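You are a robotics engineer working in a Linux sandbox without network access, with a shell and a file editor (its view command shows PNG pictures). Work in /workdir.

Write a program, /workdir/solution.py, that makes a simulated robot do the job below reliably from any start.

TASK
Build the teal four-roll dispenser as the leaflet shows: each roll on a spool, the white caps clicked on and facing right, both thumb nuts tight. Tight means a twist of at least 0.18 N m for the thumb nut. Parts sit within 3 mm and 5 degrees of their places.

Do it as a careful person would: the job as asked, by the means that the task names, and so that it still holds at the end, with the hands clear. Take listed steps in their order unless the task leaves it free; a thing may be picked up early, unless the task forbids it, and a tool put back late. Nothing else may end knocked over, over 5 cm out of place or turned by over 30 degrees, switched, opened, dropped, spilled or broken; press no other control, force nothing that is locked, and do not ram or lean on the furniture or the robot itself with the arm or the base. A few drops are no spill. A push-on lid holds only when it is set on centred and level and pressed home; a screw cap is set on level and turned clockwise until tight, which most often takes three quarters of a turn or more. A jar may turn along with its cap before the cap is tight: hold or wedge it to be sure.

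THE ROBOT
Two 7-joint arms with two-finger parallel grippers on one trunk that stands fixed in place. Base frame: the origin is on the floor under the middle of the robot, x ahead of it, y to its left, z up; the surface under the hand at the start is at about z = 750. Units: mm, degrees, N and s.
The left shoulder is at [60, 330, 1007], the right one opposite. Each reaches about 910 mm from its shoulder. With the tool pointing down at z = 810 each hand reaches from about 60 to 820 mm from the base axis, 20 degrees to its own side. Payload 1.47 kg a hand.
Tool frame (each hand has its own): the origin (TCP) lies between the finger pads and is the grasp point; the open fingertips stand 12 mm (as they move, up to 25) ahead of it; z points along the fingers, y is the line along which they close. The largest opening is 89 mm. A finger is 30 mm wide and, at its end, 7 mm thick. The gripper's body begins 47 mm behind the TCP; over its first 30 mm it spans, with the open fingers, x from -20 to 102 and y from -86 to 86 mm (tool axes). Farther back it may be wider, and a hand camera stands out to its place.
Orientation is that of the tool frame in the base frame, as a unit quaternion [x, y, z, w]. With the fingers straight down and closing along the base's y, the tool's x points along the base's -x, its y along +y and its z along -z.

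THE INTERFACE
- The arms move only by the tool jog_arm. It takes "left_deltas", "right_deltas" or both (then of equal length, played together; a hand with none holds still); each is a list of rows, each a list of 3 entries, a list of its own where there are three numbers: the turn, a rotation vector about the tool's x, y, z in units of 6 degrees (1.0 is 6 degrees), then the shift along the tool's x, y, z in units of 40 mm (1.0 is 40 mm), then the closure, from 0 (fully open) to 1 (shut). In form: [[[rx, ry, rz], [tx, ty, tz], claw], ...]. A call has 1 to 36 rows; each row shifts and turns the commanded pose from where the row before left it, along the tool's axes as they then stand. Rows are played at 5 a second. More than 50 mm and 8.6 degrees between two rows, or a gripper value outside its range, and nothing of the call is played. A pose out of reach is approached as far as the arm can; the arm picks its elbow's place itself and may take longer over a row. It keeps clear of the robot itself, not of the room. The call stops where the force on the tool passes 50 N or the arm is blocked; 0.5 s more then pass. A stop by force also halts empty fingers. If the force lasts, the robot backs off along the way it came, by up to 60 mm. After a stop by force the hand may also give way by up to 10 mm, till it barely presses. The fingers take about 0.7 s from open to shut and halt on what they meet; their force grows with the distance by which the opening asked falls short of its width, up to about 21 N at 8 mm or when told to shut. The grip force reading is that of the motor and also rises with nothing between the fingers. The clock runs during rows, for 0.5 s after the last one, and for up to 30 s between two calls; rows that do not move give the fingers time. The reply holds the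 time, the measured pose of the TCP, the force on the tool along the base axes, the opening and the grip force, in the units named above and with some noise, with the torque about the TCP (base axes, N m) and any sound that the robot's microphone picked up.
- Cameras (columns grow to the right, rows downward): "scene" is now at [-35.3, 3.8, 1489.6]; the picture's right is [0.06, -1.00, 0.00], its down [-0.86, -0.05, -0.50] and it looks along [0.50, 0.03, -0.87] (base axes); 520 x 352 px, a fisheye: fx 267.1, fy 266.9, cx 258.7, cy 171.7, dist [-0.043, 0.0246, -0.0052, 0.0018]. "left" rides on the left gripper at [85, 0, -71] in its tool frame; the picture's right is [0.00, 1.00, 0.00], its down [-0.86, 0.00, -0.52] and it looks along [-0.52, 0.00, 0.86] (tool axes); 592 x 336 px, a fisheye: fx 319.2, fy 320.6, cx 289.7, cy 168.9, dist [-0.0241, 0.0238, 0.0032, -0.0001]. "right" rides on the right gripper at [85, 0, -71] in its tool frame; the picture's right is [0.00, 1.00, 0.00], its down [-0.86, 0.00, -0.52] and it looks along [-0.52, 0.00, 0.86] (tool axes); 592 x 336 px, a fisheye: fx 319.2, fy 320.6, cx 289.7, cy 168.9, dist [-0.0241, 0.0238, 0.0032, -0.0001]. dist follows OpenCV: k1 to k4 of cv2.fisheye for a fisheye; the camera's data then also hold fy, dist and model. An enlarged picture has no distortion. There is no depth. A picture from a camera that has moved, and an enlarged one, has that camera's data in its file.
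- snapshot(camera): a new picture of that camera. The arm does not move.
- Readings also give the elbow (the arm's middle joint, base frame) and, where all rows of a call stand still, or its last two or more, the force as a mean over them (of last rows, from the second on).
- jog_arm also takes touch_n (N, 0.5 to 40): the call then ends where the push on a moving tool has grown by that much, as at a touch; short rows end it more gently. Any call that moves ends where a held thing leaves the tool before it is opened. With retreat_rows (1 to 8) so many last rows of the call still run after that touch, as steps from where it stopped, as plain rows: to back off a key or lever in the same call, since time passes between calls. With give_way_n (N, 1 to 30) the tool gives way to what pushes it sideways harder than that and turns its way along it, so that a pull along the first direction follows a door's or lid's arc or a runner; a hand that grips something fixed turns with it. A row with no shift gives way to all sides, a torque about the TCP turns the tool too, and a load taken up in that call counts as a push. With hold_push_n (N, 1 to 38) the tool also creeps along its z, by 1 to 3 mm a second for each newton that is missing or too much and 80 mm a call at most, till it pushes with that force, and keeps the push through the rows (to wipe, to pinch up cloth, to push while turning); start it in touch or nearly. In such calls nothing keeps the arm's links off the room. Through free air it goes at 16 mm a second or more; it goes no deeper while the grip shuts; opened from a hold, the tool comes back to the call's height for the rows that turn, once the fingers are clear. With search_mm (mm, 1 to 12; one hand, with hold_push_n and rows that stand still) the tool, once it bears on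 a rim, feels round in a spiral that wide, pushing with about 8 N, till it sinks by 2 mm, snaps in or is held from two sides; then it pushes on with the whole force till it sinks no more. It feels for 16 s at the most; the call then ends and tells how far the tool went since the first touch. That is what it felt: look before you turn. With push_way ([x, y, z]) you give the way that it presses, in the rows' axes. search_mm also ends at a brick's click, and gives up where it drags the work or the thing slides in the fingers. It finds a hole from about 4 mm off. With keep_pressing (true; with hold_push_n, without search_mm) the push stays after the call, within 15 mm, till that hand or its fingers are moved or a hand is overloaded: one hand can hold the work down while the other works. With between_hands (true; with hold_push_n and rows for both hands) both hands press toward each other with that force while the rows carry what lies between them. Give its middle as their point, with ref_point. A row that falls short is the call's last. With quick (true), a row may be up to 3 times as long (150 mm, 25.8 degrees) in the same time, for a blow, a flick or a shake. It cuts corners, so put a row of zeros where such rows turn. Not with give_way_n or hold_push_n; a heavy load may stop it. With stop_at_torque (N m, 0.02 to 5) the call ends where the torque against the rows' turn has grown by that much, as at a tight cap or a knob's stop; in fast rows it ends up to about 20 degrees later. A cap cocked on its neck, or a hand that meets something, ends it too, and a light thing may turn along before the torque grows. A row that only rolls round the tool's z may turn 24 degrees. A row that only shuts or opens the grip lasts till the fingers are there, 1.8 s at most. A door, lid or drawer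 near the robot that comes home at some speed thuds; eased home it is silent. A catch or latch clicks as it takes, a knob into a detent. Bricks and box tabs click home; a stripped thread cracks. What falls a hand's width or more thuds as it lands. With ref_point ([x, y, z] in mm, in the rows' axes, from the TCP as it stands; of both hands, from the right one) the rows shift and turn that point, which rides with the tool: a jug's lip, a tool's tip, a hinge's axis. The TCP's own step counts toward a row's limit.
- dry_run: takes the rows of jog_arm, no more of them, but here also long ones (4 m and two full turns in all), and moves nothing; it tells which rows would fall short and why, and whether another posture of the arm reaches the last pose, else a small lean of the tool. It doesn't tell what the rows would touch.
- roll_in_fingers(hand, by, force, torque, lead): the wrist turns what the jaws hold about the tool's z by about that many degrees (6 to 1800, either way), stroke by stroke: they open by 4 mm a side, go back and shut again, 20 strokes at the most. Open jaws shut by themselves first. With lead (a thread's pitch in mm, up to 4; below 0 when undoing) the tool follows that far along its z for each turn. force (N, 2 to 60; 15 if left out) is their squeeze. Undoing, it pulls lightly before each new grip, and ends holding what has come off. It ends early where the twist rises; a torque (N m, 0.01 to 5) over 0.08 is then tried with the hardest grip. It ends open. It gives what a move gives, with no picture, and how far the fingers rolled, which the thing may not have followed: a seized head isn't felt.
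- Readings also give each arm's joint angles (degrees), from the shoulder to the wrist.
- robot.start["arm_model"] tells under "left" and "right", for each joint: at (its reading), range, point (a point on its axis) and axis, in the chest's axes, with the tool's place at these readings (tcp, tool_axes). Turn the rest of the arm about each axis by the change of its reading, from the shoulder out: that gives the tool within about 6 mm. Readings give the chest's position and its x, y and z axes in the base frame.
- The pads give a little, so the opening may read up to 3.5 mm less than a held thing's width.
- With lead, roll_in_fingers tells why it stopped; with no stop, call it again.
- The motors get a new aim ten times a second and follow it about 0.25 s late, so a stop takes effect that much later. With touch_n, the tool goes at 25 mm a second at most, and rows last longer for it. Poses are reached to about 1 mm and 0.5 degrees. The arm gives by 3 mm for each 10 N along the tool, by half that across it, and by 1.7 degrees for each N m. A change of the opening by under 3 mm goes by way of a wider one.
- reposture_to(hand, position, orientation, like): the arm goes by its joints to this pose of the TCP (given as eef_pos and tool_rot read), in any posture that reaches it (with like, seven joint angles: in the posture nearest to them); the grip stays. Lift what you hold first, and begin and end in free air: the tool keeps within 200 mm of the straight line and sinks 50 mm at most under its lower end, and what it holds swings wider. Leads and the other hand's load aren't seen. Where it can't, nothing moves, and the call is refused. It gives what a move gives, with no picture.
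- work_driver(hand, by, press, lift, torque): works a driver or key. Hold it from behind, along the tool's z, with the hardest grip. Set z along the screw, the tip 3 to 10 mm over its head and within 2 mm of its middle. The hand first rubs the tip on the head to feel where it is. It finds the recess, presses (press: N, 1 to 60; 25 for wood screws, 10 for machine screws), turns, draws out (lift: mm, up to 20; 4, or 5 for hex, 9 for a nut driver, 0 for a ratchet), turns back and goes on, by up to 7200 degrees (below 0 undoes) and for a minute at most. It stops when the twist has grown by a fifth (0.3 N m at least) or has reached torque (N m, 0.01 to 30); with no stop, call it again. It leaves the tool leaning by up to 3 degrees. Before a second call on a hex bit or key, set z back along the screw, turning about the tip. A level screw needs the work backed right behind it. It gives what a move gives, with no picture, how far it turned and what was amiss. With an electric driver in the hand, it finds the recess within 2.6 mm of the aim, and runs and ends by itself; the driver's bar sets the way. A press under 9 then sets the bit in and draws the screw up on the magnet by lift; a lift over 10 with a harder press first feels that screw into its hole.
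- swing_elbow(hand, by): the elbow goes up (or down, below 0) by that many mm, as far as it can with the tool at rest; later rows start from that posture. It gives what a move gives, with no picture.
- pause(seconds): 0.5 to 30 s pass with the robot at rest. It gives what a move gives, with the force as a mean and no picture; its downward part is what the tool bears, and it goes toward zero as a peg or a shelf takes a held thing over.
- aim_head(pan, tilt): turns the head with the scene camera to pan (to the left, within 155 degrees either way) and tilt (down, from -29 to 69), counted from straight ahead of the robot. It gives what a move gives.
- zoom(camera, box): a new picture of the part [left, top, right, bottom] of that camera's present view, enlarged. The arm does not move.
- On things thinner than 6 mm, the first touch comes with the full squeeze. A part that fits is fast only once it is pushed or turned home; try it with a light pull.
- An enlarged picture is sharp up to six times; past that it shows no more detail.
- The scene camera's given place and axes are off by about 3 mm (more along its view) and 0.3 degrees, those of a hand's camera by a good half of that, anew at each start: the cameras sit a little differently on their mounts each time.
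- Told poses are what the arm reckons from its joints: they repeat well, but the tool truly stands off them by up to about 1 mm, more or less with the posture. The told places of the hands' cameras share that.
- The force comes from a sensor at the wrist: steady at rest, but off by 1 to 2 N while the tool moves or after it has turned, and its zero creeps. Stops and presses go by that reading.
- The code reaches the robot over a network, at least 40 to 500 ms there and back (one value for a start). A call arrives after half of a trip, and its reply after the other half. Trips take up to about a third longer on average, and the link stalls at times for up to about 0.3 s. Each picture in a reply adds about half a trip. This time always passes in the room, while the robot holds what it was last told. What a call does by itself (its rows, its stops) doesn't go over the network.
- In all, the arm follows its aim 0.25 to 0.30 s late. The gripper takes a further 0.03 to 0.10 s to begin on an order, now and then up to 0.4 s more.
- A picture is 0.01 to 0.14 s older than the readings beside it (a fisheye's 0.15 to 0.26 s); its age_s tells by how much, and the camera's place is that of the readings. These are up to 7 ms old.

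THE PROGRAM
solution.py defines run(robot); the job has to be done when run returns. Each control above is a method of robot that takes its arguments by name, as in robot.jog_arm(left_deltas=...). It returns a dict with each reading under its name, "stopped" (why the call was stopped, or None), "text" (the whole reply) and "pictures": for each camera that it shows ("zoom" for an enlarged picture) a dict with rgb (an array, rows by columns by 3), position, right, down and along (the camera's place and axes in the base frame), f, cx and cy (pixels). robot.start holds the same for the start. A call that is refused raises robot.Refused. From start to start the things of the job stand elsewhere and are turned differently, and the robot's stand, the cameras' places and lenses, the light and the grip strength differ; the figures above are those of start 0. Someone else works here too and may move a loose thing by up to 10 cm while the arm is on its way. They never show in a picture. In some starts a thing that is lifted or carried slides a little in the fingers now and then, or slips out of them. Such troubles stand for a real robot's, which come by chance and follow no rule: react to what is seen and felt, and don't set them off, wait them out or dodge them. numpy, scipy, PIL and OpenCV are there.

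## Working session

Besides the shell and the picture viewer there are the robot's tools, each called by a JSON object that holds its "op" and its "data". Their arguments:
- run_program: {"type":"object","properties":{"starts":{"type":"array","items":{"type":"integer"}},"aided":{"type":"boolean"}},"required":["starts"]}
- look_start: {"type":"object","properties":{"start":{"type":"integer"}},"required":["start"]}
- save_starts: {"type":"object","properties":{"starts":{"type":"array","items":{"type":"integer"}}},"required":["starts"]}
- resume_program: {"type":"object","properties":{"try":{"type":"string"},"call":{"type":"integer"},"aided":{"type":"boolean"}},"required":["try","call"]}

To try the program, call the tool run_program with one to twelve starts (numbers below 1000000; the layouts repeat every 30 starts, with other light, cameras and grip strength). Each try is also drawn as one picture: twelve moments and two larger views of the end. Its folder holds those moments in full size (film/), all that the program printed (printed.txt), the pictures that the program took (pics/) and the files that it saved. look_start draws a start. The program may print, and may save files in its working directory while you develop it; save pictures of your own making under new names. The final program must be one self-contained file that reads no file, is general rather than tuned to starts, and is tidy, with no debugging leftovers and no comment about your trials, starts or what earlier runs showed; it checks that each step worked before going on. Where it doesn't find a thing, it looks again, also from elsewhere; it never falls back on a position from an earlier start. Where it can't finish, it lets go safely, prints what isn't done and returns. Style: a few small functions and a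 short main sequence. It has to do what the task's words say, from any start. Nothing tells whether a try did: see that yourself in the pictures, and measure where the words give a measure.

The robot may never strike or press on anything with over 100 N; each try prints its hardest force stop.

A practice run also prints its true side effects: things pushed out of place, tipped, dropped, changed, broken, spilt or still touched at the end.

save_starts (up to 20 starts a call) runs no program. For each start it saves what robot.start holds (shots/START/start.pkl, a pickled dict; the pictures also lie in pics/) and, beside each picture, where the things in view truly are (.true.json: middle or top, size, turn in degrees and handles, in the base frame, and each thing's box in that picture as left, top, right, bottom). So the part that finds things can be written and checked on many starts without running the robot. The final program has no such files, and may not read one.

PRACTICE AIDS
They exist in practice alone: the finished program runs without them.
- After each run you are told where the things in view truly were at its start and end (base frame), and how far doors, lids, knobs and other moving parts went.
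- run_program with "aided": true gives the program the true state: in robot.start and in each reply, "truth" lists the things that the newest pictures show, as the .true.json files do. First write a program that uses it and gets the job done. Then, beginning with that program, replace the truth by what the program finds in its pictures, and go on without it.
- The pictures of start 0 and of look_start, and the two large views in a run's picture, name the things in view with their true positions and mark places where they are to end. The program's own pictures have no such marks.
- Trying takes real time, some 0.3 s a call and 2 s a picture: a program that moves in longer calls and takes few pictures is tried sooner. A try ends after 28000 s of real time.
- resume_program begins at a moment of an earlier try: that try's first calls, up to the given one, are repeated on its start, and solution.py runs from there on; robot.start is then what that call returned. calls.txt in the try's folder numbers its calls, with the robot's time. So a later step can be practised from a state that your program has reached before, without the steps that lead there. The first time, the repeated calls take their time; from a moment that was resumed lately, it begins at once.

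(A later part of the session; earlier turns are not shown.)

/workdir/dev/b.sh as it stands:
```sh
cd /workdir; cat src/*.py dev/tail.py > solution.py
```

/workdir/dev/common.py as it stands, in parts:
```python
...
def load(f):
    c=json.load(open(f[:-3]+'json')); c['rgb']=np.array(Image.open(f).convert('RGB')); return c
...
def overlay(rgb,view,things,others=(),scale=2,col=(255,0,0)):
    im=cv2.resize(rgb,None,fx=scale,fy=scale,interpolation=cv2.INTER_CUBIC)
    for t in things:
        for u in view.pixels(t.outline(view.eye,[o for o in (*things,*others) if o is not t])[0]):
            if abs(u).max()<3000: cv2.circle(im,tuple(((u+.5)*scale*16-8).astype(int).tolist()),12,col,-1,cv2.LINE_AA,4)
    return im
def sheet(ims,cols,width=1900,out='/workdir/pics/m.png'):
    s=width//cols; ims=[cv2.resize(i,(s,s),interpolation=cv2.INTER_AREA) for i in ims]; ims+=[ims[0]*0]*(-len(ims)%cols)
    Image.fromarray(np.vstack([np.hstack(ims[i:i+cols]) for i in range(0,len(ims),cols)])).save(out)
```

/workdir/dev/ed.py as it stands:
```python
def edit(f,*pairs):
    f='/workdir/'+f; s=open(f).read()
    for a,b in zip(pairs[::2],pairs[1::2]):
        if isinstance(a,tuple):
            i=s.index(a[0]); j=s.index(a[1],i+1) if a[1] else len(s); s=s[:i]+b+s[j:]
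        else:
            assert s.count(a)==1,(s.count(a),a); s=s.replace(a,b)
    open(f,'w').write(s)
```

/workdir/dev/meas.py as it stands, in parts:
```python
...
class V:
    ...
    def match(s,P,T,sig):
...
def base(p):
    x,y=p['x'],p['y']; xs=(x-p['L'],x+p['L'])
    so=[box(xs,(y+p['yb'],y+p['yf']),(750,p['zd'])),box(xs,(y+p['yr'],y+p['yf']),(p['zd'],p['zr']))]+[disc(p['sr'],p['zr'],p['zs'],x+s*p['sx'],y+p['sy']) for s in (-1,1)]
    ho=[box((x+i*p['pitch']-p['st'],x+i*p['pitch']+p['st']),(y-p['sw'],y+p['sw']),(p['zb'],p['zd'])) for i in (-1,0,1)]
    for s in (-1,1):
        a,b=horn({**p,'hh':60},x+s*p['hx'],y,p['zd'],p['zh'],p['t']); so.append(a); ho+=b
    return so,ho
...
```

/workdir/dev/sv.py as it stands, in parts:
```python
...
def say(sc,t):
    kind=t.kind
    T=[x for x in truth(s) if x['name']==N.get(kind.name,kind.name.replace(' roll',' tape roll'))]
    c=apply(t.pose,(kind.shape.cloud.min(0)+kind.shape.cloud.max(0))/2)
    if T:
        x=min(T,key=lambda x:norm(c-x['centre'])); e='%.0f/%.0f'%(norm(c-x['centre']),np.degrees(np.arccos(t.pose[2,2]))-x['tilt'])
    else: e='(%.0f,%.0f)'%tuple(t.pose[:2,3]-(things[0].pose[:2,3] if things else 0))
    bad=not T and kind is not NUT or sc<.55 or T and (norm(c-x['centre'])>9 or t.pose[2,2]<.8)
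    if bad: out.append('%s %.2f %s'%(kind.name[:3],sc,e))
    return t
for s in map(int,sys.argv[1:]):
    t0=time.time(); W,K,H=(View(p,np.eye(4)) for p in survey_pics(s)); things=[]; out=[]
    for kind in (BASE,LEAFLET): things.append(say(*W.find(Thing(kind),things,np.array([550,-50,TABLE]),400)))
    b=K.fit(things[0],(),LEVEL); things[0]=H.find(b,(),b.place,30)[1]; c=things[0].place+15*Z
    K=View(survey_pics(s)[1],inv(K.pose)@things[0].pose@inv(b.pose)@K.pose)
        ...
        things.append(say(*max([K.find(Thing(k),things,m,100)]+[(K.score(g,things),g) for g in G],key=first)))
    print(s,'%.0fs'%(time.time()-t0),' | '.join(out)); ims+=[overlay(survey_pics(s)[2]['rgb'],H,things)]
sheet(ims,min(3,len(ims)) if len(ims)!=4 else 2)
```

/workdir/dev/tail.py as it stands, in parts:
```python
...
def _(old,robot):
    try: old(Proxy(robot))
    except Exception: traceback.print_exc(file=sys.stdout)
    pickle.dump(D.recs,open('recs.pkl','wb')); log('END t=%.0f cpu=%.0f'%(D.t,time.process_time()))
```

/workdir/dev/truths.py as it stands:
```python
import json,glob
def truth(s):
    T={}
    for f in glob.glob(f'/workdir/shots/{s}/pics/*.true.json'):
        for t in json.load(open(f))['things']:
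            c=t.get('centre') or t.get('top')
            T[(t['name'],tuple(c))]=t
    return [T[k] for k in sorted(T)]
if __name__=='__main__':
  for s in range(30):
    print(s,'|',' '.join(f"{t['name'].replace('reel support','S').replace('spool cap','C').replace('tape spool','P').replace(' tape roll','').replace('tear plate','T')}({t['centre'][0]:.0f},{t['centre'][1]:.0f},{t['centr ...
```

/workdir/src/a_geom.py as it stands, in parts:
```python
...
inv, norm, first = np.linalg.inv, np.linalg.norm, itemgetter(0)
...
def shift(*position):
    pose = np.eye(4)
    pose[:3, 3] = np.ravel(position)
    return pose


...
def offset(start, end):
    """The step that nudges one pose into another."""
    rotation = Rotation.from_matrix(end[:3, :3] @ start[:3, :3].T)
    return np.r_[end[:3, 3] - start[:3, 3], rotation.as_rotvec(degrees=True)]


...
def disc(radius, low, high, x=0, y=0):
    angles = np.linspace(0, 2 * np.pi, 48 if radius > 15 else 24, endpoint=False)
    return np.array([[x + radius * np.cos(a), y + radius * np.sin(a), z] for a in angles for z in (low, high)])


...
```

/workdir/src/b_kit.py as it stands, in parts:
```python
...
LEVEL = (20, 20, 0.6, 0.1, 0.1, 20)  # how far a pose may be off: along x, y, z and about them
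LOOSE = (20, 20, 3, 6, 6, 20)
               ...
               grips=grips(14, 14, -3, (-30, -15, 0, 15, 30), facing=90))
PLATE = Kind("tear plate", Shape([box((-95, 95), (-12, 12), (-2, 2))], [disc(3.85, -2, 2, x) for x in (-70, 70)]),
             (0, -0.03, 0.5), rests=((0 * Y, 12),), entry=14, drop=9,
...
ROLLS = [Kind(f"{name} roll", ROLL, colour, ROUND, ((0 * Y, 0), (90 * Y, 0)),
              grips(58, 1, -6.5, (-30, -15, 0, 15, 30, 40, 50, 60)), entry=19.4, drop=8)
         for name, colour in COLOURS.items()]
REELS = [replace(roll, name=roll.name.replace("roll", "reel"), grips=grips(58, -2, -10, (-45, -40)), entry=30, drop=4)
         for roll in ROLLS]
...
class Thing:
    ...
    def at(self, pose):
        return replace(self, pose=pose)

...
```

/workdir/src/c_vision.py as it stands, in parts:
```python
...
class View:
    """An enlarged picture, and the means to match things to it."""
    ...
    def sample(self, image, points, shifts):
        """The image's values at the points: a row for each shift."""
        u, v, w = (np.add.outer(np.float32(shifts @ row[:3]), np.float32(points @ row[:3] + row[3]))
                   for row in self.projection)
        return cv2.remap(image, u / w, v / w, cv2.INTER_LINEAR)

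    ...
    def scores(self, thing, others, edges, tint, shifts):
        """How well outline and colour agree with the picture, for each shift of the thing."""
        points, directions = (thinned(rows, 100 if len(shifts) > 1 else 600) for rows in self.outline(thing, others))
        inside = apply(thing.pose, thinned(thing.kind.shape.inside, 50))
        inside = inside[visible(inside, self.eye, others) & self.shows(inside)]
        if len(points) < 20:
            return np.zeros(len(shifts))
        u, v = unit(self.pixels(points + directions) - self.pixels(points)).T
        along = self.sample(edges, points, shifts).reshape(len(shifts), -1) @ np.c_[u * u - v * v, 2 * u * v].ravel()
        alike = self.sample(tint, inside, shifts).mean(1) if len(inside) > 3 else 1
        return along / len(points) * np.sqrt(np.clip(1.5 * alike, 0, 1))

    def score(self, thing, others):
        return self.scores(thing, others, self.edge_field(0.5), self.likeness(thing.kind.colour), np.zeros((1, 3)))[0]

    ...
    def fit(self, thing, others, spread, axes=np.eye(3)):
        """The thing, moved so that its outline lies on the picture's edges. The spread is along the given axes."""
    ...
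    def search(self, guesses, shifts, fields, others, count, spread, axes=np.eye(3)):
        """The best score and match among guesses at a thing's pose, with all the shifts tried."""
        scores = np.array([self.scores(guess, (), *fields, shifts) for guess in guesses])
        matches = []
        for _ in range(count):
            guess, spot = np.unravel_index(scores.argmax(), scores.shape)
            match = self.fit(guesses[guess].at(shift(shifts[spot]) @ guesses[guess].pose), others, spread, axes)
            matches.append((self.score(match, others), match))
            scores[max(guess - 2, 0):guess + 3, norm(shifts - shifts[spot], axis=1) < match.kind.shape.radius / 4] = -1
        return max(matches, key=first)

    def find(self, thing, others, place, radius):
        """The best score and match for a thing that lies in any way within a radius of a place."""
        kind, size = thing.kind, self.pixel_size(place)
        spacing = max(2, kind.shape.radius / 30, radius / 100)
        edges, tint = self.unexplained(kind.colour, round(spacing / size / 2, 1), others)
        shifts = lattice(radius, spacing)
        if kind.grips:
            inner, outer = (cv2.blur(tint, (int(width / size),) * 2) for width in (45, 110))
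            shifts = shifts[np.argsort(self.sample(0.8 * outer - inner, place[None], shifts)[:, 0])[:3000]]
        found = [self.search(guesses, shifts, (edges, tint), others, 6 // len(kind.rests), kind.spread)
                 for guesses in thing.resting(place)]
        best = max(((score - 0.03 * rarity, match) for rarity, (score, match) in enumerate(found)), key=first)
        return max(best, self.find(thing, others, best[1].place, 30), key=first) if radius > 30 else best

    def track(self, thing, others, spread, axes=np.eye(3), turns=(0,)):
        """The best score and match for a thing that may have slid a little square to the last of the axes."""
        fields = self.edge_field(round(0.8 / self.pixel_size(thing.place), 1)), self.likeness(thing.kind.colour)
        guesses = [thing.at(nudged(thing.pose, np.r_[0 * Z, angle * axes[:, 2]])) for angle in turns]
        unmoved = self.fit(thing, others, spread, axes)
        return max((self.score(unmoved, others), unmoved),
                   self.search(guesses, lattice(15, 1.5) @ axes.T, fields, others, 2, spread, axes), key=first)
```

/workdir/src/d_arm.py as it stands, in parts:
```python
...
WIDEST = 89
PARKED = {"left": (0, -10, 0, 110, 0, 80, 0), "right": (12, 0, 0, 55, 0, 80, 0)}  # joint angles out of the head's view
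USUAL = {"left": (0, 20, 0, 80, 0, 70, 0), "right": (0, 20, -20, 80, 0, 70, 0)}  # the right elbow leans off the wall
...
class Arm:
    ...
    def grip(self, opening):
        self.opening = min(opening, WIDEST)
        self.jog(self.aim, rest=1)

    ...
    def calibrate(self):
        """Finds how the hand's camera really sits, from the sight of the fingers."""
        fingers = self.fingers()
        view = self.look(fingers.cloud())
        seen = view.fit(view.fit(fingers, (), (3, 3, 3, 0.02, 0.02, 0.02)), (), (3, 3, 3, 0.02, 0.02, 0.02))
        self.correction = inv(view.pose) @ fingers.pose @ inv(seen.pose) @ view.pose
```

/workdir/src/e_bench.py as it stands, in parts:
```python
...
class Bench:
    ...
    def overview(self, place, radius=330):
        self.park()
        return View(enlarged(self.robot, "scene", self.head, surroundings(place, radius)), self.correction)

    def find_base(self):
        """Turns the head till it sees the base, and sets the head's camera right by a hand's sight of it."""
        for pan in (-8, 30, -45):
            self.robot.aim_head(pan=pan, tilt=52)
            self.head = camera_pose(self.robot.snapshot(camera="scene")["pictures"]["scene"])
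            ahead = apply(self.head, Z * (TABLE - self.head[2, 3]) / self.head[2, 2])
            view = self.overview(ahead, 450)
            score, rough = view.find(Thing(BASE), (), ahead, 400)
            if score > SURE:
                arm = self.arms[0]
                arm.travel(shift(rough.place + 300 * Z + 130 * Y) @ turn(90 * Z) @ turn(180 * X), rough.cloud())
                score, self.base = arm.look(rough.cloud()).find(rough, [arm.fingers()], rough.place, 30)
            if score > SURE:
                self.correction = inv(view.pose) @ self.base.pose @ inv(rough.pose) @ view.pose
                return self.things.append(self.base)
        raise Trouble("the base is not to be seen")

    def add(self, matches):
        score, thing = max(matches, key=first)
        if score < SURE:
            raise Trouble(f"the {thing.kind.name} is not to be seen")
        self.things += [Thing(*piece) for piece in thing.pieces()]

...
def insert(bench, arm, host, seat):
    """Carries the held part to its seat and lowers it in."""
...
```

{"op": "run_program", "data": {"starts": [0], "aided": true}}

```text
start 0: the program ran to its end; ended at 228 s after 142 calls; force stops 0; side effects: none; picture: runs/022_start0/film.png
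truly, at the start (base frame, mm): reel support middle [762.0, -122.0, 785.0], turned 180.0 degrees; reel support middle [720.0, -122.0, 785.0], turned 180.0 degrees; reel support middle [678.0, -122.0, 785.0], turned 180.0 degrees; tape spool middle [640.0, 133.0, 771.0], turned 180.0 degrees; orange tape roll middle [708.0, -33.0, 759.0], turned 180.0 degrees; tape spool middle [570.0, 133.0, 771.0], turned -180.0 degrees; green tape roll middle [298.0, 154.0, 759.0], turned -84.0 degrees; tape spool middle [497.0, 165.0, 765.0], turned 69.0 degrees; cream tape roll middle [817.0, 111.0, 759.0], turned -124.0 degrees; tape spool middle [430.0, 133.0, 771.0], turned -180.0 degrees; blue tape roll middle [794.0, -39.0, 759.0], turned -103.0 degrees; tear plate middle [533.0, 59.0, 764.0], turned 172.0 degrees; spool cap middle [323.0, 43.0, 765.0], turned -180.0 degrees; spool cap middle [323.0, -27.0, 765.0], turned 180.0 degrees; spool cap middle [323.0, -97.0, 765.0], turned 180.0 degrees; spool cap middle [299.0, -162.0, 761.0], turned -174.0 degrees
truly, at the end (base frame, mm): reel support middle [492.0, -109.0, 787.0], turned 180.0 degrees; reel support middle [535.0, -109.0, 787.0], turned -180.0 degrees; reel support middle [578.0, -109.0, 787.0], turned 180.0 degrees; tape spool middle [640.0, 133.0, 771.0], turned 180.0 degrees; orange tape roll middle [708.0, -33.0, 759.0], turned 180.0 degrees; tape spool middle [570.0, 133.0, 771.0], turned -180.0 degrees; green tape roll middle [298.0, 154.0, 759.0], turned -84.0 degrees; tape spool middle [497.0, 165.0, 765.0], turned 69.0 degrees; cream tape roll middle [817.0, 111.0, 759.0], turned -124.0 degrees; tape spool middle [430.0, 133.0, 771.0], turned -180.0 degrees; blue tape roll middle [794.0, -39.0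, 759.0], turned -103.0 degrees; tear plate middle [535.0, -9.0, 807.0], turned 180.0 degrees; spool cap middle [323.0, 43.0, 765.0], turned -180.0 degrees; spool cap middle [323.0, -27.0, 765.0], turned 180.0 degrees; spool cap middle [323.0, -97.0, 765.0], turned 180.0 degrees; spool cap middle [299.0, -162.0, 761.0], turned -174.0 degrees
 0.6  0.7] w 14.0 the right tool went since the first touch: [-0.5, -0.4, -11.2] row 8: it sank and bears again, or is held from two sides
c101 z18   see base 0.83 [ 534.7 -108.7  748.5] t0.2 moved [-0.3 -0.1 -0.2] 
c101 z18   see support 0.88 [ 491.7 -109.3  785. ] t0.4 moved [-0.5 -0.7 -0.9] ERR [-0.3 -0.3 -2. ] t0
c101 z18 STEP install tear plate t=167 cpu=43
c107 z19   plan 25.0 left tear plate [533.9  59.7 782.8] z [ 0.   0.1 -1. ] cam [ 1.  -0.1  0. ]
c112 z20   see tear plate 0.70/0.70 [535.4  58.2 769.3] t2.9 moved [ 1.1 -2.9  4.4] ERR [ 2.4 -0.8  5.3] t0
c112 z20   plan 22.1 left tear plate [534.6  57.8 787.2] z [ 0.  0. -1.] cam [ 1.  -0.1  0. ]
c114 z20    jog_ touch_n=8 [534.4  57.7 787.8] F [ 0.  -0.2  0.3] w 35.6
c117 z20    repo [534.5  57.8 813.7] F [ 0.4 -0.3  0.2] w 0.0 stopped: the held thing left the tool SHORT of [534.1  57.9 857.4]
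tear plate: stopped (left hand): the held thing left the tool; the commanded pose is now the measured one
c123 z21 SEEK tear plate [534.7  59.6 764.8] t5 ERR [1.7 1.6 0.8] t0
c123 z21   plan 28.0 left tear plate [522.4  60.2 782.5] z [ 0.   0.1 -1. ] cam [ 1.  -0.2  0. ]
c128 z22   see tear plate 0.68/0.67 [533.9  55.9 768.4] t3.5 moved [-0.9 -3.8  3.6] ERR [ 0.9 -2.1  4.4] t0
c128 z22   plan 30.6 left tear plate [521.   57.5 785.7] z [ 0.1  0.  -1. ] cam [ 1.  -0.2  0.1]
c130 z22    jog_ touch_n=8 [520.8  57.5 786.1] F [0.1 0.1 0. ] w 36.0
c135 z23   see tear plate 0.65 [535.5  -9.7 839.9] t1.5 moved [ 0.2 -1.2 -0.7] ERR [ 2.5 -0.7  3.9] t4
c135 z23   see base 0.72 [ 536.4 -110.2  749.8] t0.3 moved [ 1.6 -1.5  1.3] 
c135 z23   target [523.3  -8.9 825.1]
c137 z23    jog_ touch_n=4 [523.5  -8.8 829. ] F [-0.2 -0.2  0.9] w 24.1 row 14: the force on the tool changed by as much as was asked
c140 z24   see base 0.74 [ 537.  -109.6  750.1] t0.3 moved [0.6 0.5 0.4] 
c140 z24   see tear plate 0.65 [537.5  -9.4 812.1] t2.6 moved [1.2 0.7 5.6] ERR [ 2.5 -0.4  5.1] t0
tear plate: it does not sit right
Traceback (most recent call last):
  File "solution.py", line 1008, in _
    try: old(Proxy(robot))
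         ~~~^^^^^^^^^^^^^^
  File "solution.py", line 940, in run
    attempt(bench, *step)
    ~~~~~~~^^^^^^^^^^^^^^
  File "solution.py", line 976, in <lambda>
    new=lambda *a,**k: f(old,*a,**k)
                       ~^^^^^^^^^^^^
  File "solution.py", line 1004, in _
    return old(b,step,*a)
  File "solution.py", line 929, in attempt
    raise Trouble("gave up")
<run_path>.Trouble: gave up
c142 z24 END t=228 cpu=50
```

```bash
cd /workdir && head -48 runs/022_start0/printed.txt | cut -c1-190; ls runs/022_start0; cat > dev/show.py <<'EOF'
from common import *
import os
KINDS={k.name:k for k in [v for v in list(globals().values()) if isinstance(v,Kind)]+ROLLS+REELS}
def unpack(p): return Thing(KINDS[p[0]],p[1],[unpack(f) for f in p[2]])
def rundir(r): return sorted(glob.glob(f'/workdir/runs/*{r}'))[-1]
def zoom(r,z): return load(sorted(glob.glob(rundir(r)+'/pics/*zoom.png'),key=lambda f:int(os.path.basename(f).split('_')[0]))[z])
def recs(r): return pickle.load(open(rundir(r)+'/recs.pkl','rb'))
if __name__=='__main__':
    ims=[]
    for a in sys.argv[1:]:
        if 'start' in a: r=a; R=recs(r); continue
        z=int(a.strip('r')); p=zoom(r,z); q=[x for x in R if x[0]==z]
        if not q or 'r' in a: ims.append(p['rgb']); continue
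        T=[unpack(x[7]) for x in q]; ims.append(overlay(p['rgb'],View(p,q[0][1]),T+[unpack(o) for o in q[0][4] if o[0]=='finger']))
    n=min(len(ims),3) if len(ims)!=4 else 2; sheet(ims,n,min(1500,n*620))
EOF
python dev/show.py 022_start0 0 1 3 20 23 24
```

```text
c7 z0 cal [-0.2  0.8  0.1  0.  -0.  -0. ]
c8 z1 cal [ 1.3 -1.2 -3.2  0.  -0.   0. ]
c20 z5 STEP install support t=32 cpu=30
c21 z6   plan 22.1 right support [ 683.  -120.8  807.1] z [ 0. -0. -1.] cam [-0.  1. -0.]
c28 z7   see support 0.81/0.75 [ 677.5 -124.5  785.6] t2.2 moved [-5.7 -3.7  0.5] ERR [-0.5 -2.5  0.6] t0
c28 z7   plan 20.3 right support [ 677.4 -125.4  807.5] z [ 0.  0. -1.] cam [-0.  1.  0.]
c30 z7    jog_ touch_n=8 [ 677.4 -124.9  807.8] F [0.3 0.  0.5] w 25.6
c36 z8   see support 0.83 [ 579.7 -105.8  820.5] t3.6 moved [-0.1  2.1 -2. ] ERR [-0.3  0.2 -1.5] t2
c36 z8   see base 0.85 [ 534.8 -108.3  749.1] t0.0 moved [-2.1 -0.5 -1.3] 
c36 z8   target [ 577.8 -111.3  810.5]
c38 z8    jog_ touch_n=4 [ 578.3 -111.8  821.9] F [-0.2  0.1  0.7] w 14.0 row 9: the force on the tool changed by as much as was asked
c39 z8    jog_ hold_push_n=8 search_mm=3 [ 577.7 -112.7  810.4] F [0.1 0.2 1.2] w 14.0 the right tool went since the first touch: [-0.4, -0.5, -11.3] row 8: it sank and bears again, or is he
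c42 z9   see base 0.86 [ 534.9 -108.6  748.9] t0.0 moved [ 0.1 -0.2 -0.2] 
c42 z9   see support 0.86 [ 578. -109.  785.] t0.7 moved [ 0.1 -0.9 -1.1] ERR [-0. -0. -2.] t0
c42 z9 STEP install support t=83 cpu=34
c48 z10   plan 22.0 right support [ 725.  -120.4  807.5] z [ 0. -0. -1.] cam [-0.  1. -0.]
c55 z11   see support 0.84/0.81 [ 719.3 -118.9  783.5] t3.3 moved [-5.8  1.6 -2. ] ERR [-0.7  3.1 -1.5] t0
c55 z11   plan 21.5 right support [ 719.2 -120.1  805.4] z [ 0.   0.1 -1. ] cam [0.  1.  0.1]
c57 z11    jog_ touch_n=8 [ 719.3 -119.8  806.2] F [-0.4 -0.1  0.5] w 26.3
c64 z12   see support 0.85 [ 535.4 -113.3  820.2] t3.5 moved [ 0.3 -4.  -0.4] ERR [ 0.4 -1.3 -1.8] t3
c64 z12   see base 0.84 [ 534.5 -108.   748.6] t0.1 moved [-0.4  0.5 -0.4] 
c64 z12   target [ 534.8 -105.5  808.7]
c66 z12    jog_ touch_n=4 [ 535.3 -106.2  820.5] F [ 0.2 -0.4  0.4] w 14.0 row 8: the force on the tool changed by as much as was asked
c67 z12    jog_ hold_push_n=8 search_mm=3 [ 535.4 -106.6  808.2] F [-0.1 -0.5  0.8] w 14.0 the right tool went since the first touch: [0.1, 0.2, -11.9] row 8: it sank and bears again, or is 
c70 z13   see base 0.82 [ 535.1 -108.5  748.7] t0.1 moved [ 0.6 -0.4  0.2] 
c70 z13   see support 0.87 [ 535.3 -108.4  784.9] t0.6 moved [ 0.7 -0.3 -0.6] ERR [ 0.3  0.6 -2.1] t0
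c70 z13 STEP install support t=124 cpu=38
c76 z14   plan 22.2 right support [ 767.  -120.1  807.8] z [ 0. -0. -1.] cam [-0.  1. -0.]
c83 z15   see support 0.75/0.75 [ 761.9 -124.   786.4] t2.5 moved [-5.2 -3.9  0.5] ERR [-0.1 -2.   1.4] t0
c83 z15   plan 19.9 right support [ 762.  -125.   808.3] z [-0.  0. -1.] cam [-0.  1.  0.]
c85 z15    jog_ touch_n=8 [ 762.1 -124.7  809.2] F [-0.2  0.   0.1] w 26.3
c93 z16   see support 0.87 [ 491.9 -106.6  817.8] t4.6 moved [-0.2  2.3 -2.7] ERR [-0.1  0.4 -1.2] t4
c93 z16   see base 0.82 [ 534.9 -108.1  748.4] t0.2 moved [-0.2  0.3 -0.3] 
c93 z16   target [ 492.2 -111.6  810.5]
c95 z17   see support 0.83 [ 492.1 -108.   821. ] t0.4 moved [0.  0.  0.9] ERR [ 0.1  0.  -1. ] t1
c95 z17   see base 0.85 [ 535.1 -108.6  748.7] t0.2 moved [ 0.2 -0.4  0.3] 
c95 z17   target [ 492.4 -112.1  809.9]
c97 z17    jog_ touch_n=4 [ 492.2 -111.9  822.3] F [-0.2 -0.1  0.3] w 14.0 row 6: the force on the tool changed by as much as was asked
c98 z17    jog_ hold_push_n=8 search_mm=3 [ 492.  -112.8  810.9] F [-0.1  0.6  0.7] w 14.0 the right tool went since the first touch: [-0.5, -0.4, -11.2] row 8: it sank and bears again, or i
c101 z18   see base 0.83 [ 534.7 -108.7  748.5] t0.2 moved [-0.3 -0.1 -0.2] 
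c101 z18   see support 0.88 [ 491.7 -109.3  785. ] t0.4 moved [-0.5 -0.7 -0.9] ERR [-0.3 -0.3 -2. ] t0
c101 z18 STEP install tear plate t=167 cpu=43
c107 z19   plan 25.0 left tear plate [533.9  59.7 782.8] z [ 0.   0.1 -1. ] cam [ 1.  -0.1  0. ]
c112 z20   see tear plate 0.70/0.70 [535.4  58.2 769.3] t2.9 moved [ 1.1 -2.9  4.4] ERR [ 2.4 -0.8  5.3] t0
c112 z20   plan 22.1 left tear plate [534.6  57.8 787.2] z [ 0.  0. -1.] cam [ 1.  -0.1  0. ]
c114 z20    jog_ touch_n=8 [534.4  57.7 787.8] F [ 0.  -0.2  0.3] w 35.6
c117 z20    repo [534.5  57.8 813.7] F [ 0.4 -0.3  0.2] w 0.0 stopped: the held thing left the tool SHORT of [534.1  57.9 857.4]
tear plate: stopped (left hand): the held thing left the tool; the commanded pose is now the measured one
calls.txt
film
film.png
pics
printed.txt
recs.pkl
solution.py
state101.pkl
state20.pkl
state42.pkl
state70.pkl
```

View /workdir/pics/m.png

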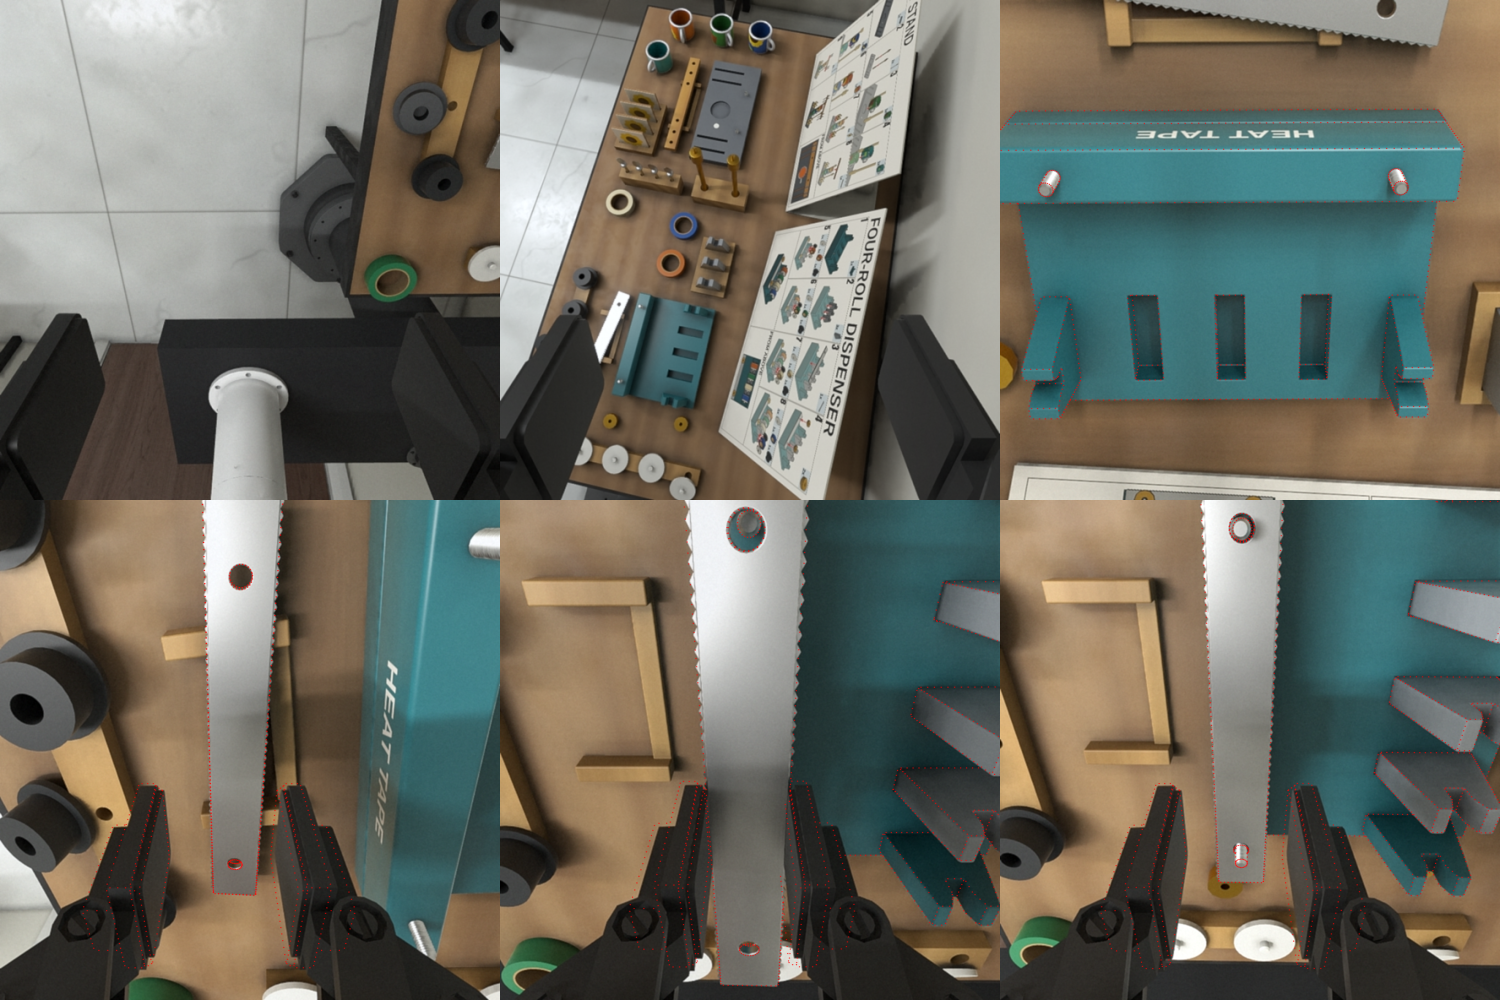

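```bash
cd /workdir && cat > /tmp/a.py <<'EOF'
import sys; sys.path.insert(0,'/workdir/dev')
from show import *
r='022_start0'; R=recs(r); done=set(); ims=[]
for x in R:
    f=[unpack(o) for o in x[4] if o[0]=='finger']
    if not f or x[0] in done or x[0]<7: continue
    done.add(x[0]); f=f[0]; p=zoom(r,x[0]); v=View(p,np.eye(4)); g=f; o=[]
    for i in range(4):
        g=v.fit(g,(),(3,3,3,.02,.02,.02)); o.append(offset(np.eye(4),inv(v.pose)@f.pose@inv(g.pose)@v.pose)[:3])
    print(x[0],'w%.1f'%norm(f.fittings[0].place),o[0],o[1],o[-1],'%.2f'%v.score(g,()))
    if x[0] in (7,11,20): ims.append(overlay(p['rgb'],v,[g],col=(0,255,0),scale=1)); ims[-1]=overlay(ims[-1],View(p,x[1]),[unpack(x[7])])
sheet(ims,3,1950)
EOF
python /tmp/a.py
```

```text
7 w25.6 [ 1.68 -1.46 -3.34] [ 1.69 -1.29 -3.74] [ 1.69 -1.28 -3.78] 0.68
8 w14.0 [ 1.5  -1.99 -6.11] [ 1.51 -2.   -7.1 ] [ 1.51 -2.01 -7.13] 0.53
9 w24.5 [ 1.49 -1.62 -3.58] [ 1.5  -1.52 -3.92] [ 1.5  -1.5  -3.95] 0.75
11 w26.3 [ 1.86 -1.37 -3.34] [ 1.88 -1.05 -4.05] [ 1.88 -1.04 -4.08] 0.71
12 w14.0 [ 1.47 -1.77 -6.38] [ 1.48 -1.82 -6.87] [ 1.48 -1.82 -6.88] 0.55
13 w24.1 [ 1.39 -1.39 -3.04] [ 1.39 -1.37 -3.14] [ 1.39 -1.37 -3.15] 0.69
15 w26.3 [ 1.7  -1.33 -3.57] [ 1.7  -1.31 -3.7 ] [ 1.7  -1.31 -3.71] 0.72
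16 w14.0 [ 1.2  -1.72 -5.87] [ 1.24 -1.7  -7.  ] [ 1.24 -1.71 -7.06] 0.54
17 w14.0 [ 1.17 -2.11 -6.47] [ 1.18 -2.16 -6.93] [ 1.18 -2.16 -6.95] 0.55
18 w24.5 [ 1.19 -1.93 -3.57] [ 1.2  -1.82 -3.88] [ 1.2  -1.8  -3.92] 0.75
20 w35.6 [-1.07  1.71  1.7 ] [-1.08  1.55  1.92] [-1.08  1.53  1.95] 0.58
22 w36.0 [-0.64  1.17  1.38] [-0.64  1.15  1.4 ] [-0.64  1.15  1.4 ] 0.58
23 w24.1 [-1.6   0.19  0.38] [-1.6   0.17  0.44] [-1.6   0.17  0.44] 0.65
24 w33.5 [-1.1   1.52  2.06] [-1.11  1.4   2.18] [-1.11  1.4   2.18] 0.60
```

View /workdir/pics/m.png

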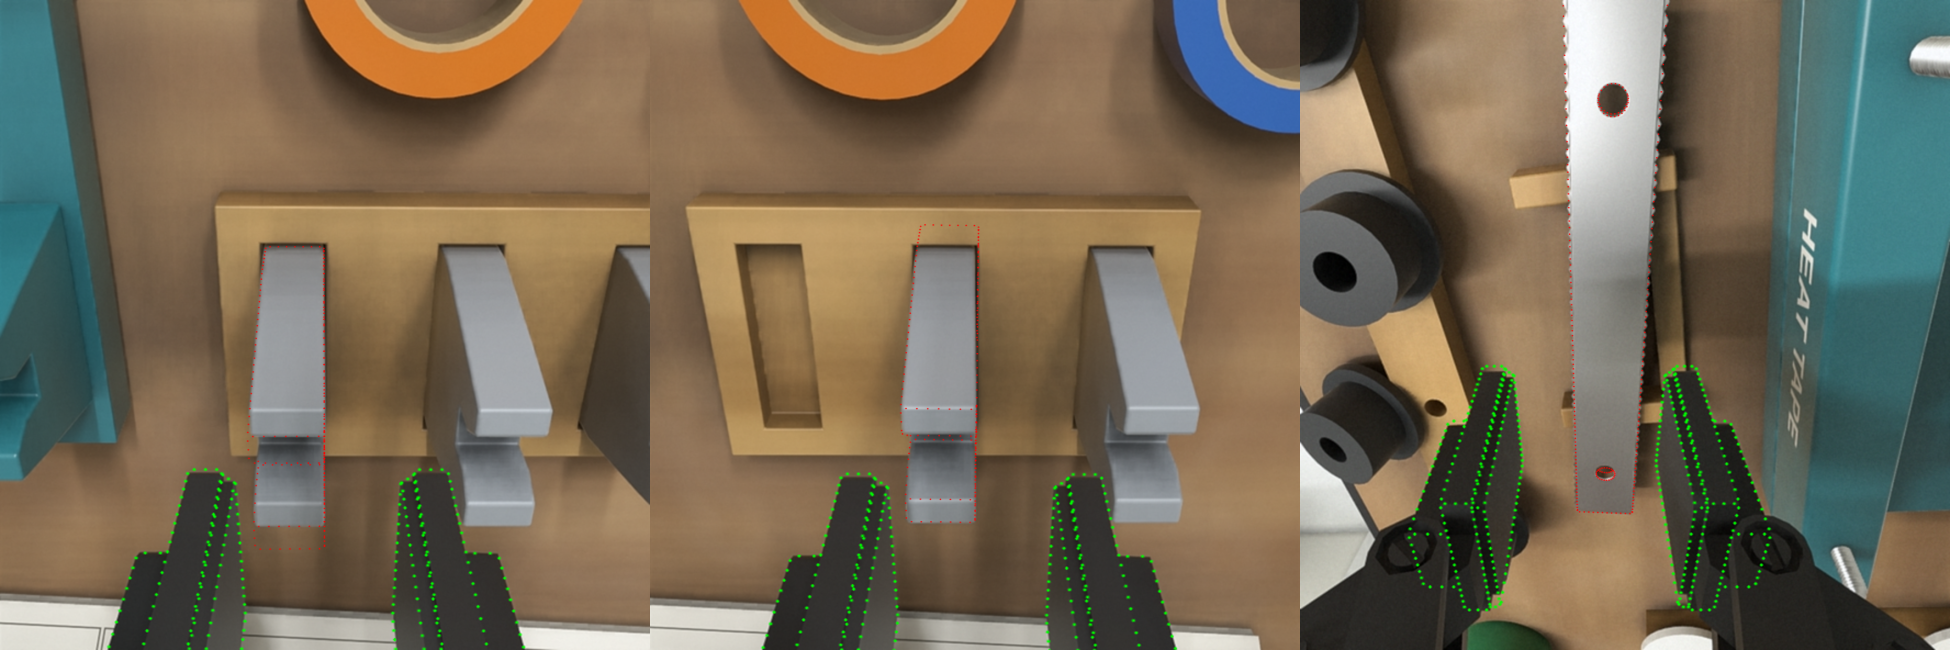

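```bash
cd /workdir && python - <<'EOF'
import sys; sys.path.insert(0,'/workdir/dev')
from ed import edit
edit('src/c_vision.py',
("        along = self.sample(edges, points, shifts)","    def score(self"),
'''        doubled = np.c_[u * u - v * v, 2 * u * v]
        weights = 1 - doubled @ doubled.mean(0)  # edges that run across most others count more
        along = self.sample(edges, points, shifts).reshape(len(shifts), -1) @ (doubled * weights[:, None]).ravel()
        alike = self.sample(tint, inside, shifts).mean(1) if len(inside) > 3 else 1
        return along / (weights.sum() + 2) * np.sqrt(np.clip(1.5 * alike, 0, 1))

''',
"100 if len(shifts) > 1 else 600","100 if len(shifts) > 1000 else 500",
"        scores = np.array([self.scores(guess, (), *fields, shifts) for guess in guesses])\n",
"        reach = norm(shifts, axis=1).max()\n        scores = np.array([self.scores(guess, others if reach < 20 else (), *fields, shifts) for guess in guesses])\n",
"< match.kind.shape.radius / 4]","< min(reach / 6, 20)]",
"fields, others, 2, spread","fields, others, 3, spread")
edit('src/b_kit.py','(-12, 12), (-2, 2))], [disc(3.85','(-12.6, 12.6), (-2, 2))], [disc(3.85')
edit('src/d_arm.py','"left": (0, -10, 0, 110, 0, 80, 0)','"left": (0, -10, 0, 110, 0, 80, -70)','''        fingers = self.fingers()
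        view =''','''        self.grip(50)
        fingers = self.fingers()
        view =''')
EOF
cat > dev/replay.py <<'EOF'
from show import *
r=sys.argv[1]; zs=list(map(int,sys.argv[2:])); V={}
for x in recs(r):
    if x[0] not in zs: continue
    if x[0] not in V: V={x[0]:View(zoom(r,x[0]),x[1])}
    t0=time.time(); sc,t=getattr(V[x[0]],x[2])(unpack(x[3]),[unpack(o) for o in x[4]],*x[5]); f=lambda p:'%s t%.1f'%(p[:3,3].round(1),np.degrees(np.arccos(p[2,2])))
    print(x[0],x[2],t.kind.name,'old %.2f'%x[6],f(x[7][1]),'new %.2f'%sc,f(t.pose),'%.1fs'%(time.time()-t0))
EOF
python dev/replay.py 022_start0 7 8 11 12 15 20 22 23 24
```

```text
7 track support old 0.81 [ 677.5 -124.5  785.6] t2.2 new 0.89 [ 677.4 -122.3  782.1] t0.0 0.2s
7 find support old 0.75 [ 677.3 -124.5  785.7] t2.2 new 0.68 [ 677.3 -124.5  785.7] t2.2 1.0s
8 track support old 0.83 [ 579.7 -105.8  820.5] t3.6 new 0.80 [ 579.7 -105.8  820.4] t3.5 0.3s
8 track base old 0.85 [ 534.8 -108.3  749.1] t0.0 new 0.84 [ 534.8 -108.3  749.1] t0.0 0.4s
11 track support old 0.84 [ 719.3 -118.9  783.5] t3.3 new 0.88 [ 719.  -121.3  782.1] t0.1 0.2s
11 find support old 0.81 [ 719.  -123.1  785.4] t3.2 new 0.88 [ 719.  -121.4  782.1] t0.1 0.9s
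12 track support old 0.85 [ 535.4 -113.3  820.2] t3.5 new 0.81 [ 535.4 -113.3  820.2] t3.5 0.3s
12 track base old 0.84 [ 534.5 -108.   748.6] t0.1 new 0.84 [ 534.5 -108.   748.6] t0.1 0.3s
15 track support old 0.75 [ 761.9 -124.   786.5] t2.5 new 0.73 [ 761.8 -121.2  782.3] t2.1 0.2s
15 find support old 0.75 [ 761.9 -124.   786.4] t2.5 new 0.74 [ 761.9 -133.1  773.1] t110.1 0.8s
20 track tear plate old 0.70 [535.4  58.2 769.3] t2.9 new 0.76 [534.6  58.4 765.1] t1.4 0.3s
20 find tear plate old 0.70 [535.4  58.1 769.1] t2.5 new 0.75 [534.6  58.4 765. ] t0.4 0.6s
22 track tear plate old 0.68 [533.9  55.9 768.4] t3.5 new 0.76 [533.7  56.  764.8] t1.9 0.3s
22 find tear plate old 0.67 [533.9  55.8 768.2] t2.9 new 0.74 [533.7  56.  764.7] t0.9 0.6s
23 track tear plate old 0.65 [535.5  -9.7 839.9] t1.5 new 0.59 [535.   -9.6 836.3] t3.3 0.4s
23 track base old 0.72 [ 536.4 -110.2  749.8] t0.3 new 0.70 [ 536.4 -110.2  749.8] t0.3 0.5s
24 track base old 0.74 [ 537.  -109.6  750.1] t0.3 new 0.72 [ 537.  -109.6  750.1] t0.3 0.6s
24 track tear plate old 0.65 [537.5  -9.4 812.1] t2.6 new 0.68 [537.6  -9.3 807.8] t0.1 0.3s
```

```bash
cd /workdir && cat > /tmp/a.py <<'EOF'
import sys; sys.path.insert(0,'/workdir/dev')
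from show import *
r='022_start0'; x=[x for x in recs(r) if x[0]==15][0]
p=zoom(r,15); v=View(p,x[1]); t=unpack(x[3]); O=[unpack(o) for o in x[4]]
old=View.fit; ims=[]
def fit(s,t,*a):
    g=old(s,t,*a); print(t.place,'->',g.place,offset(t.pose,g.pose)[3:],s.score(g,O)); ims.append(overlay(p['rgb'],v,[g],O)); return g
View.fit=fit
v.track(t,O,LOOSE); v.fit(t.at(shift(761.8,-121.5,782.1)),O,LOOSE)
print([ (o.kind.name,o.place) for o in O if 'support' in o.kind.name])
sheet([ims[1],ims[-1]],2,1300)
EOF
python /tmp/a.py
```

```text
[ 767.17 -120.1   785.85] -> [ 768.44 -114.07  789.08] [ 7.53 -4.86 -2.73] 0.27880105
[ 762.67 -126.1   785.85] -> [ 761.92 -123.95  786.5 ] [ 2.51  0.68 -0.28] 0.675051
[ 762.67 -130.6   785.85] -> [ 762.   -124.63  787.74] [ 5.5   0.71 -0.05] 0.5088336
[ 762.67 -118.6   785.85] -> [ 761.83 -121.23  782.33] [ 2.12  0.73 -0.33] 0.7294024
[ 761.8 -121.5  782.1] -> [ 761.86 -121.82  781.66] [1.8  0.22 0.2 ] 0.73610026
[('support rack', array([ 725.47, -120.51,  750.5 ]))]
```

View /workdir/pics/m.png

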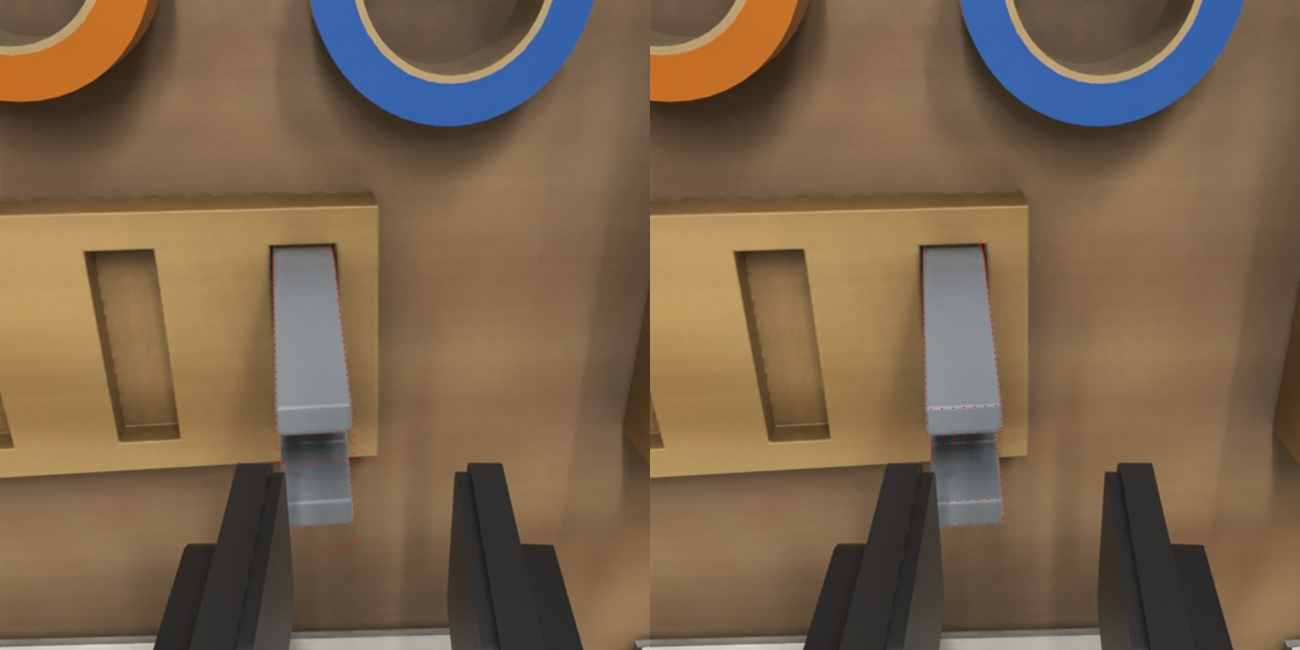

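```bash
cd /workdir && python - <<'EOF'
import sys; sys.path.insert(0,'/workdir/dev')
from ed import edit
edit('src/c_vision.py',"score - 0.03 * rarity","score - 0.03 * min(rarity, 2) ** 2")
edit('dev/sv.py',"b=K.fit(things[0],(),LEVEL); things[0]=H.find(b,(),b.place,30)[1]","b=K.fit(K.fit(things[0],(),LEVEL),(),(20,20,10,.1,.1,20)); things[0]=H.find(b,(),things[0].place,30)[1]","    bad=not T and","    if T: E.append(norm(c-x['centre']))\n    bad=0 and","things=[]; out=[]","things=[]; out=[]; E=[]","print(s,'%.0fs'%(time.time()-t0),","print(s,'%.0fs'%(time.time()-t0),np.round(E).astype(int),")
EOF
export OMP_NUM_THREADS=1 OPENBLAS_NUM_THREADS=1; python dev/sv.py 2 8 12 20 22 29 > /tmp/o1 & python dev/sv.py 0 28 9 25 14 17; wait; cat /tmp/o1
```

```text
0 25s [2 2 4 1 3 3 6 4 4 4 2 3 2 8] 
28 30s [3 4 3 5 4 3 6 2 3 3 4 4 3 4] 
9 27s [ 3  3  3  4  4  3  7  3  3  3 10  4  4  9] spo 0.83 10/-4
25 28s [3 3 2 4 3 3 8 3 9 3 3 3 3 3] 
14 22s [1 1 0 2 2 1 0 0 0 0 1 1 1 1] lea 0.32 (70,-132)
17 20s [3 4 2 4 3 3 2 2 2 1 3 3 6 8] 
2 26s [1 1 1 2 2 2 1 1 1 1 1 1 1 1] 
8 29s [3 2 1 2 2 1 3 2 2 2 5 1 1 2] 
12 27s [3 3 3 4 3 3 3 3 3 4 3 4 3 3] 
20 25s [2 2 1 2 2 2 1 1 1 1 2 2 2 6] 
22 27s [1 1 2 2 1 2 6 2 2 2 6 2 2 3] 
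29 21s [2 1 1 2 2 1 2 2 7 2 1 1 1 1] 
```

```bash
cd /workdir && python - <<'EOF'
import sys; sys.path.insert(0,'/workdir/dev')
from ed import edit
edit('src/e_bench.py','''                self.correction = inv(view.pose) @ self.base.pose @ inv(rough.pose) @ view.pose
''','''                view = self.overview(rough.place, 200)
                seen = view.fit(view.fit(rough, (), LEVEL), (), (20, 20, 10, 0.1, 0.1, 20))
                self.correction = inv(view.pose) @ self.base.pose @ inv(seen.pose) @ view.pose
''')
edit('dev/tail.py',"traceback.print_exc(file=sys.stdout)","traceback.print_exc(-2,file=sys.stdout)")
EOF
sh dev/b.sh
```

```text
(no output)
```

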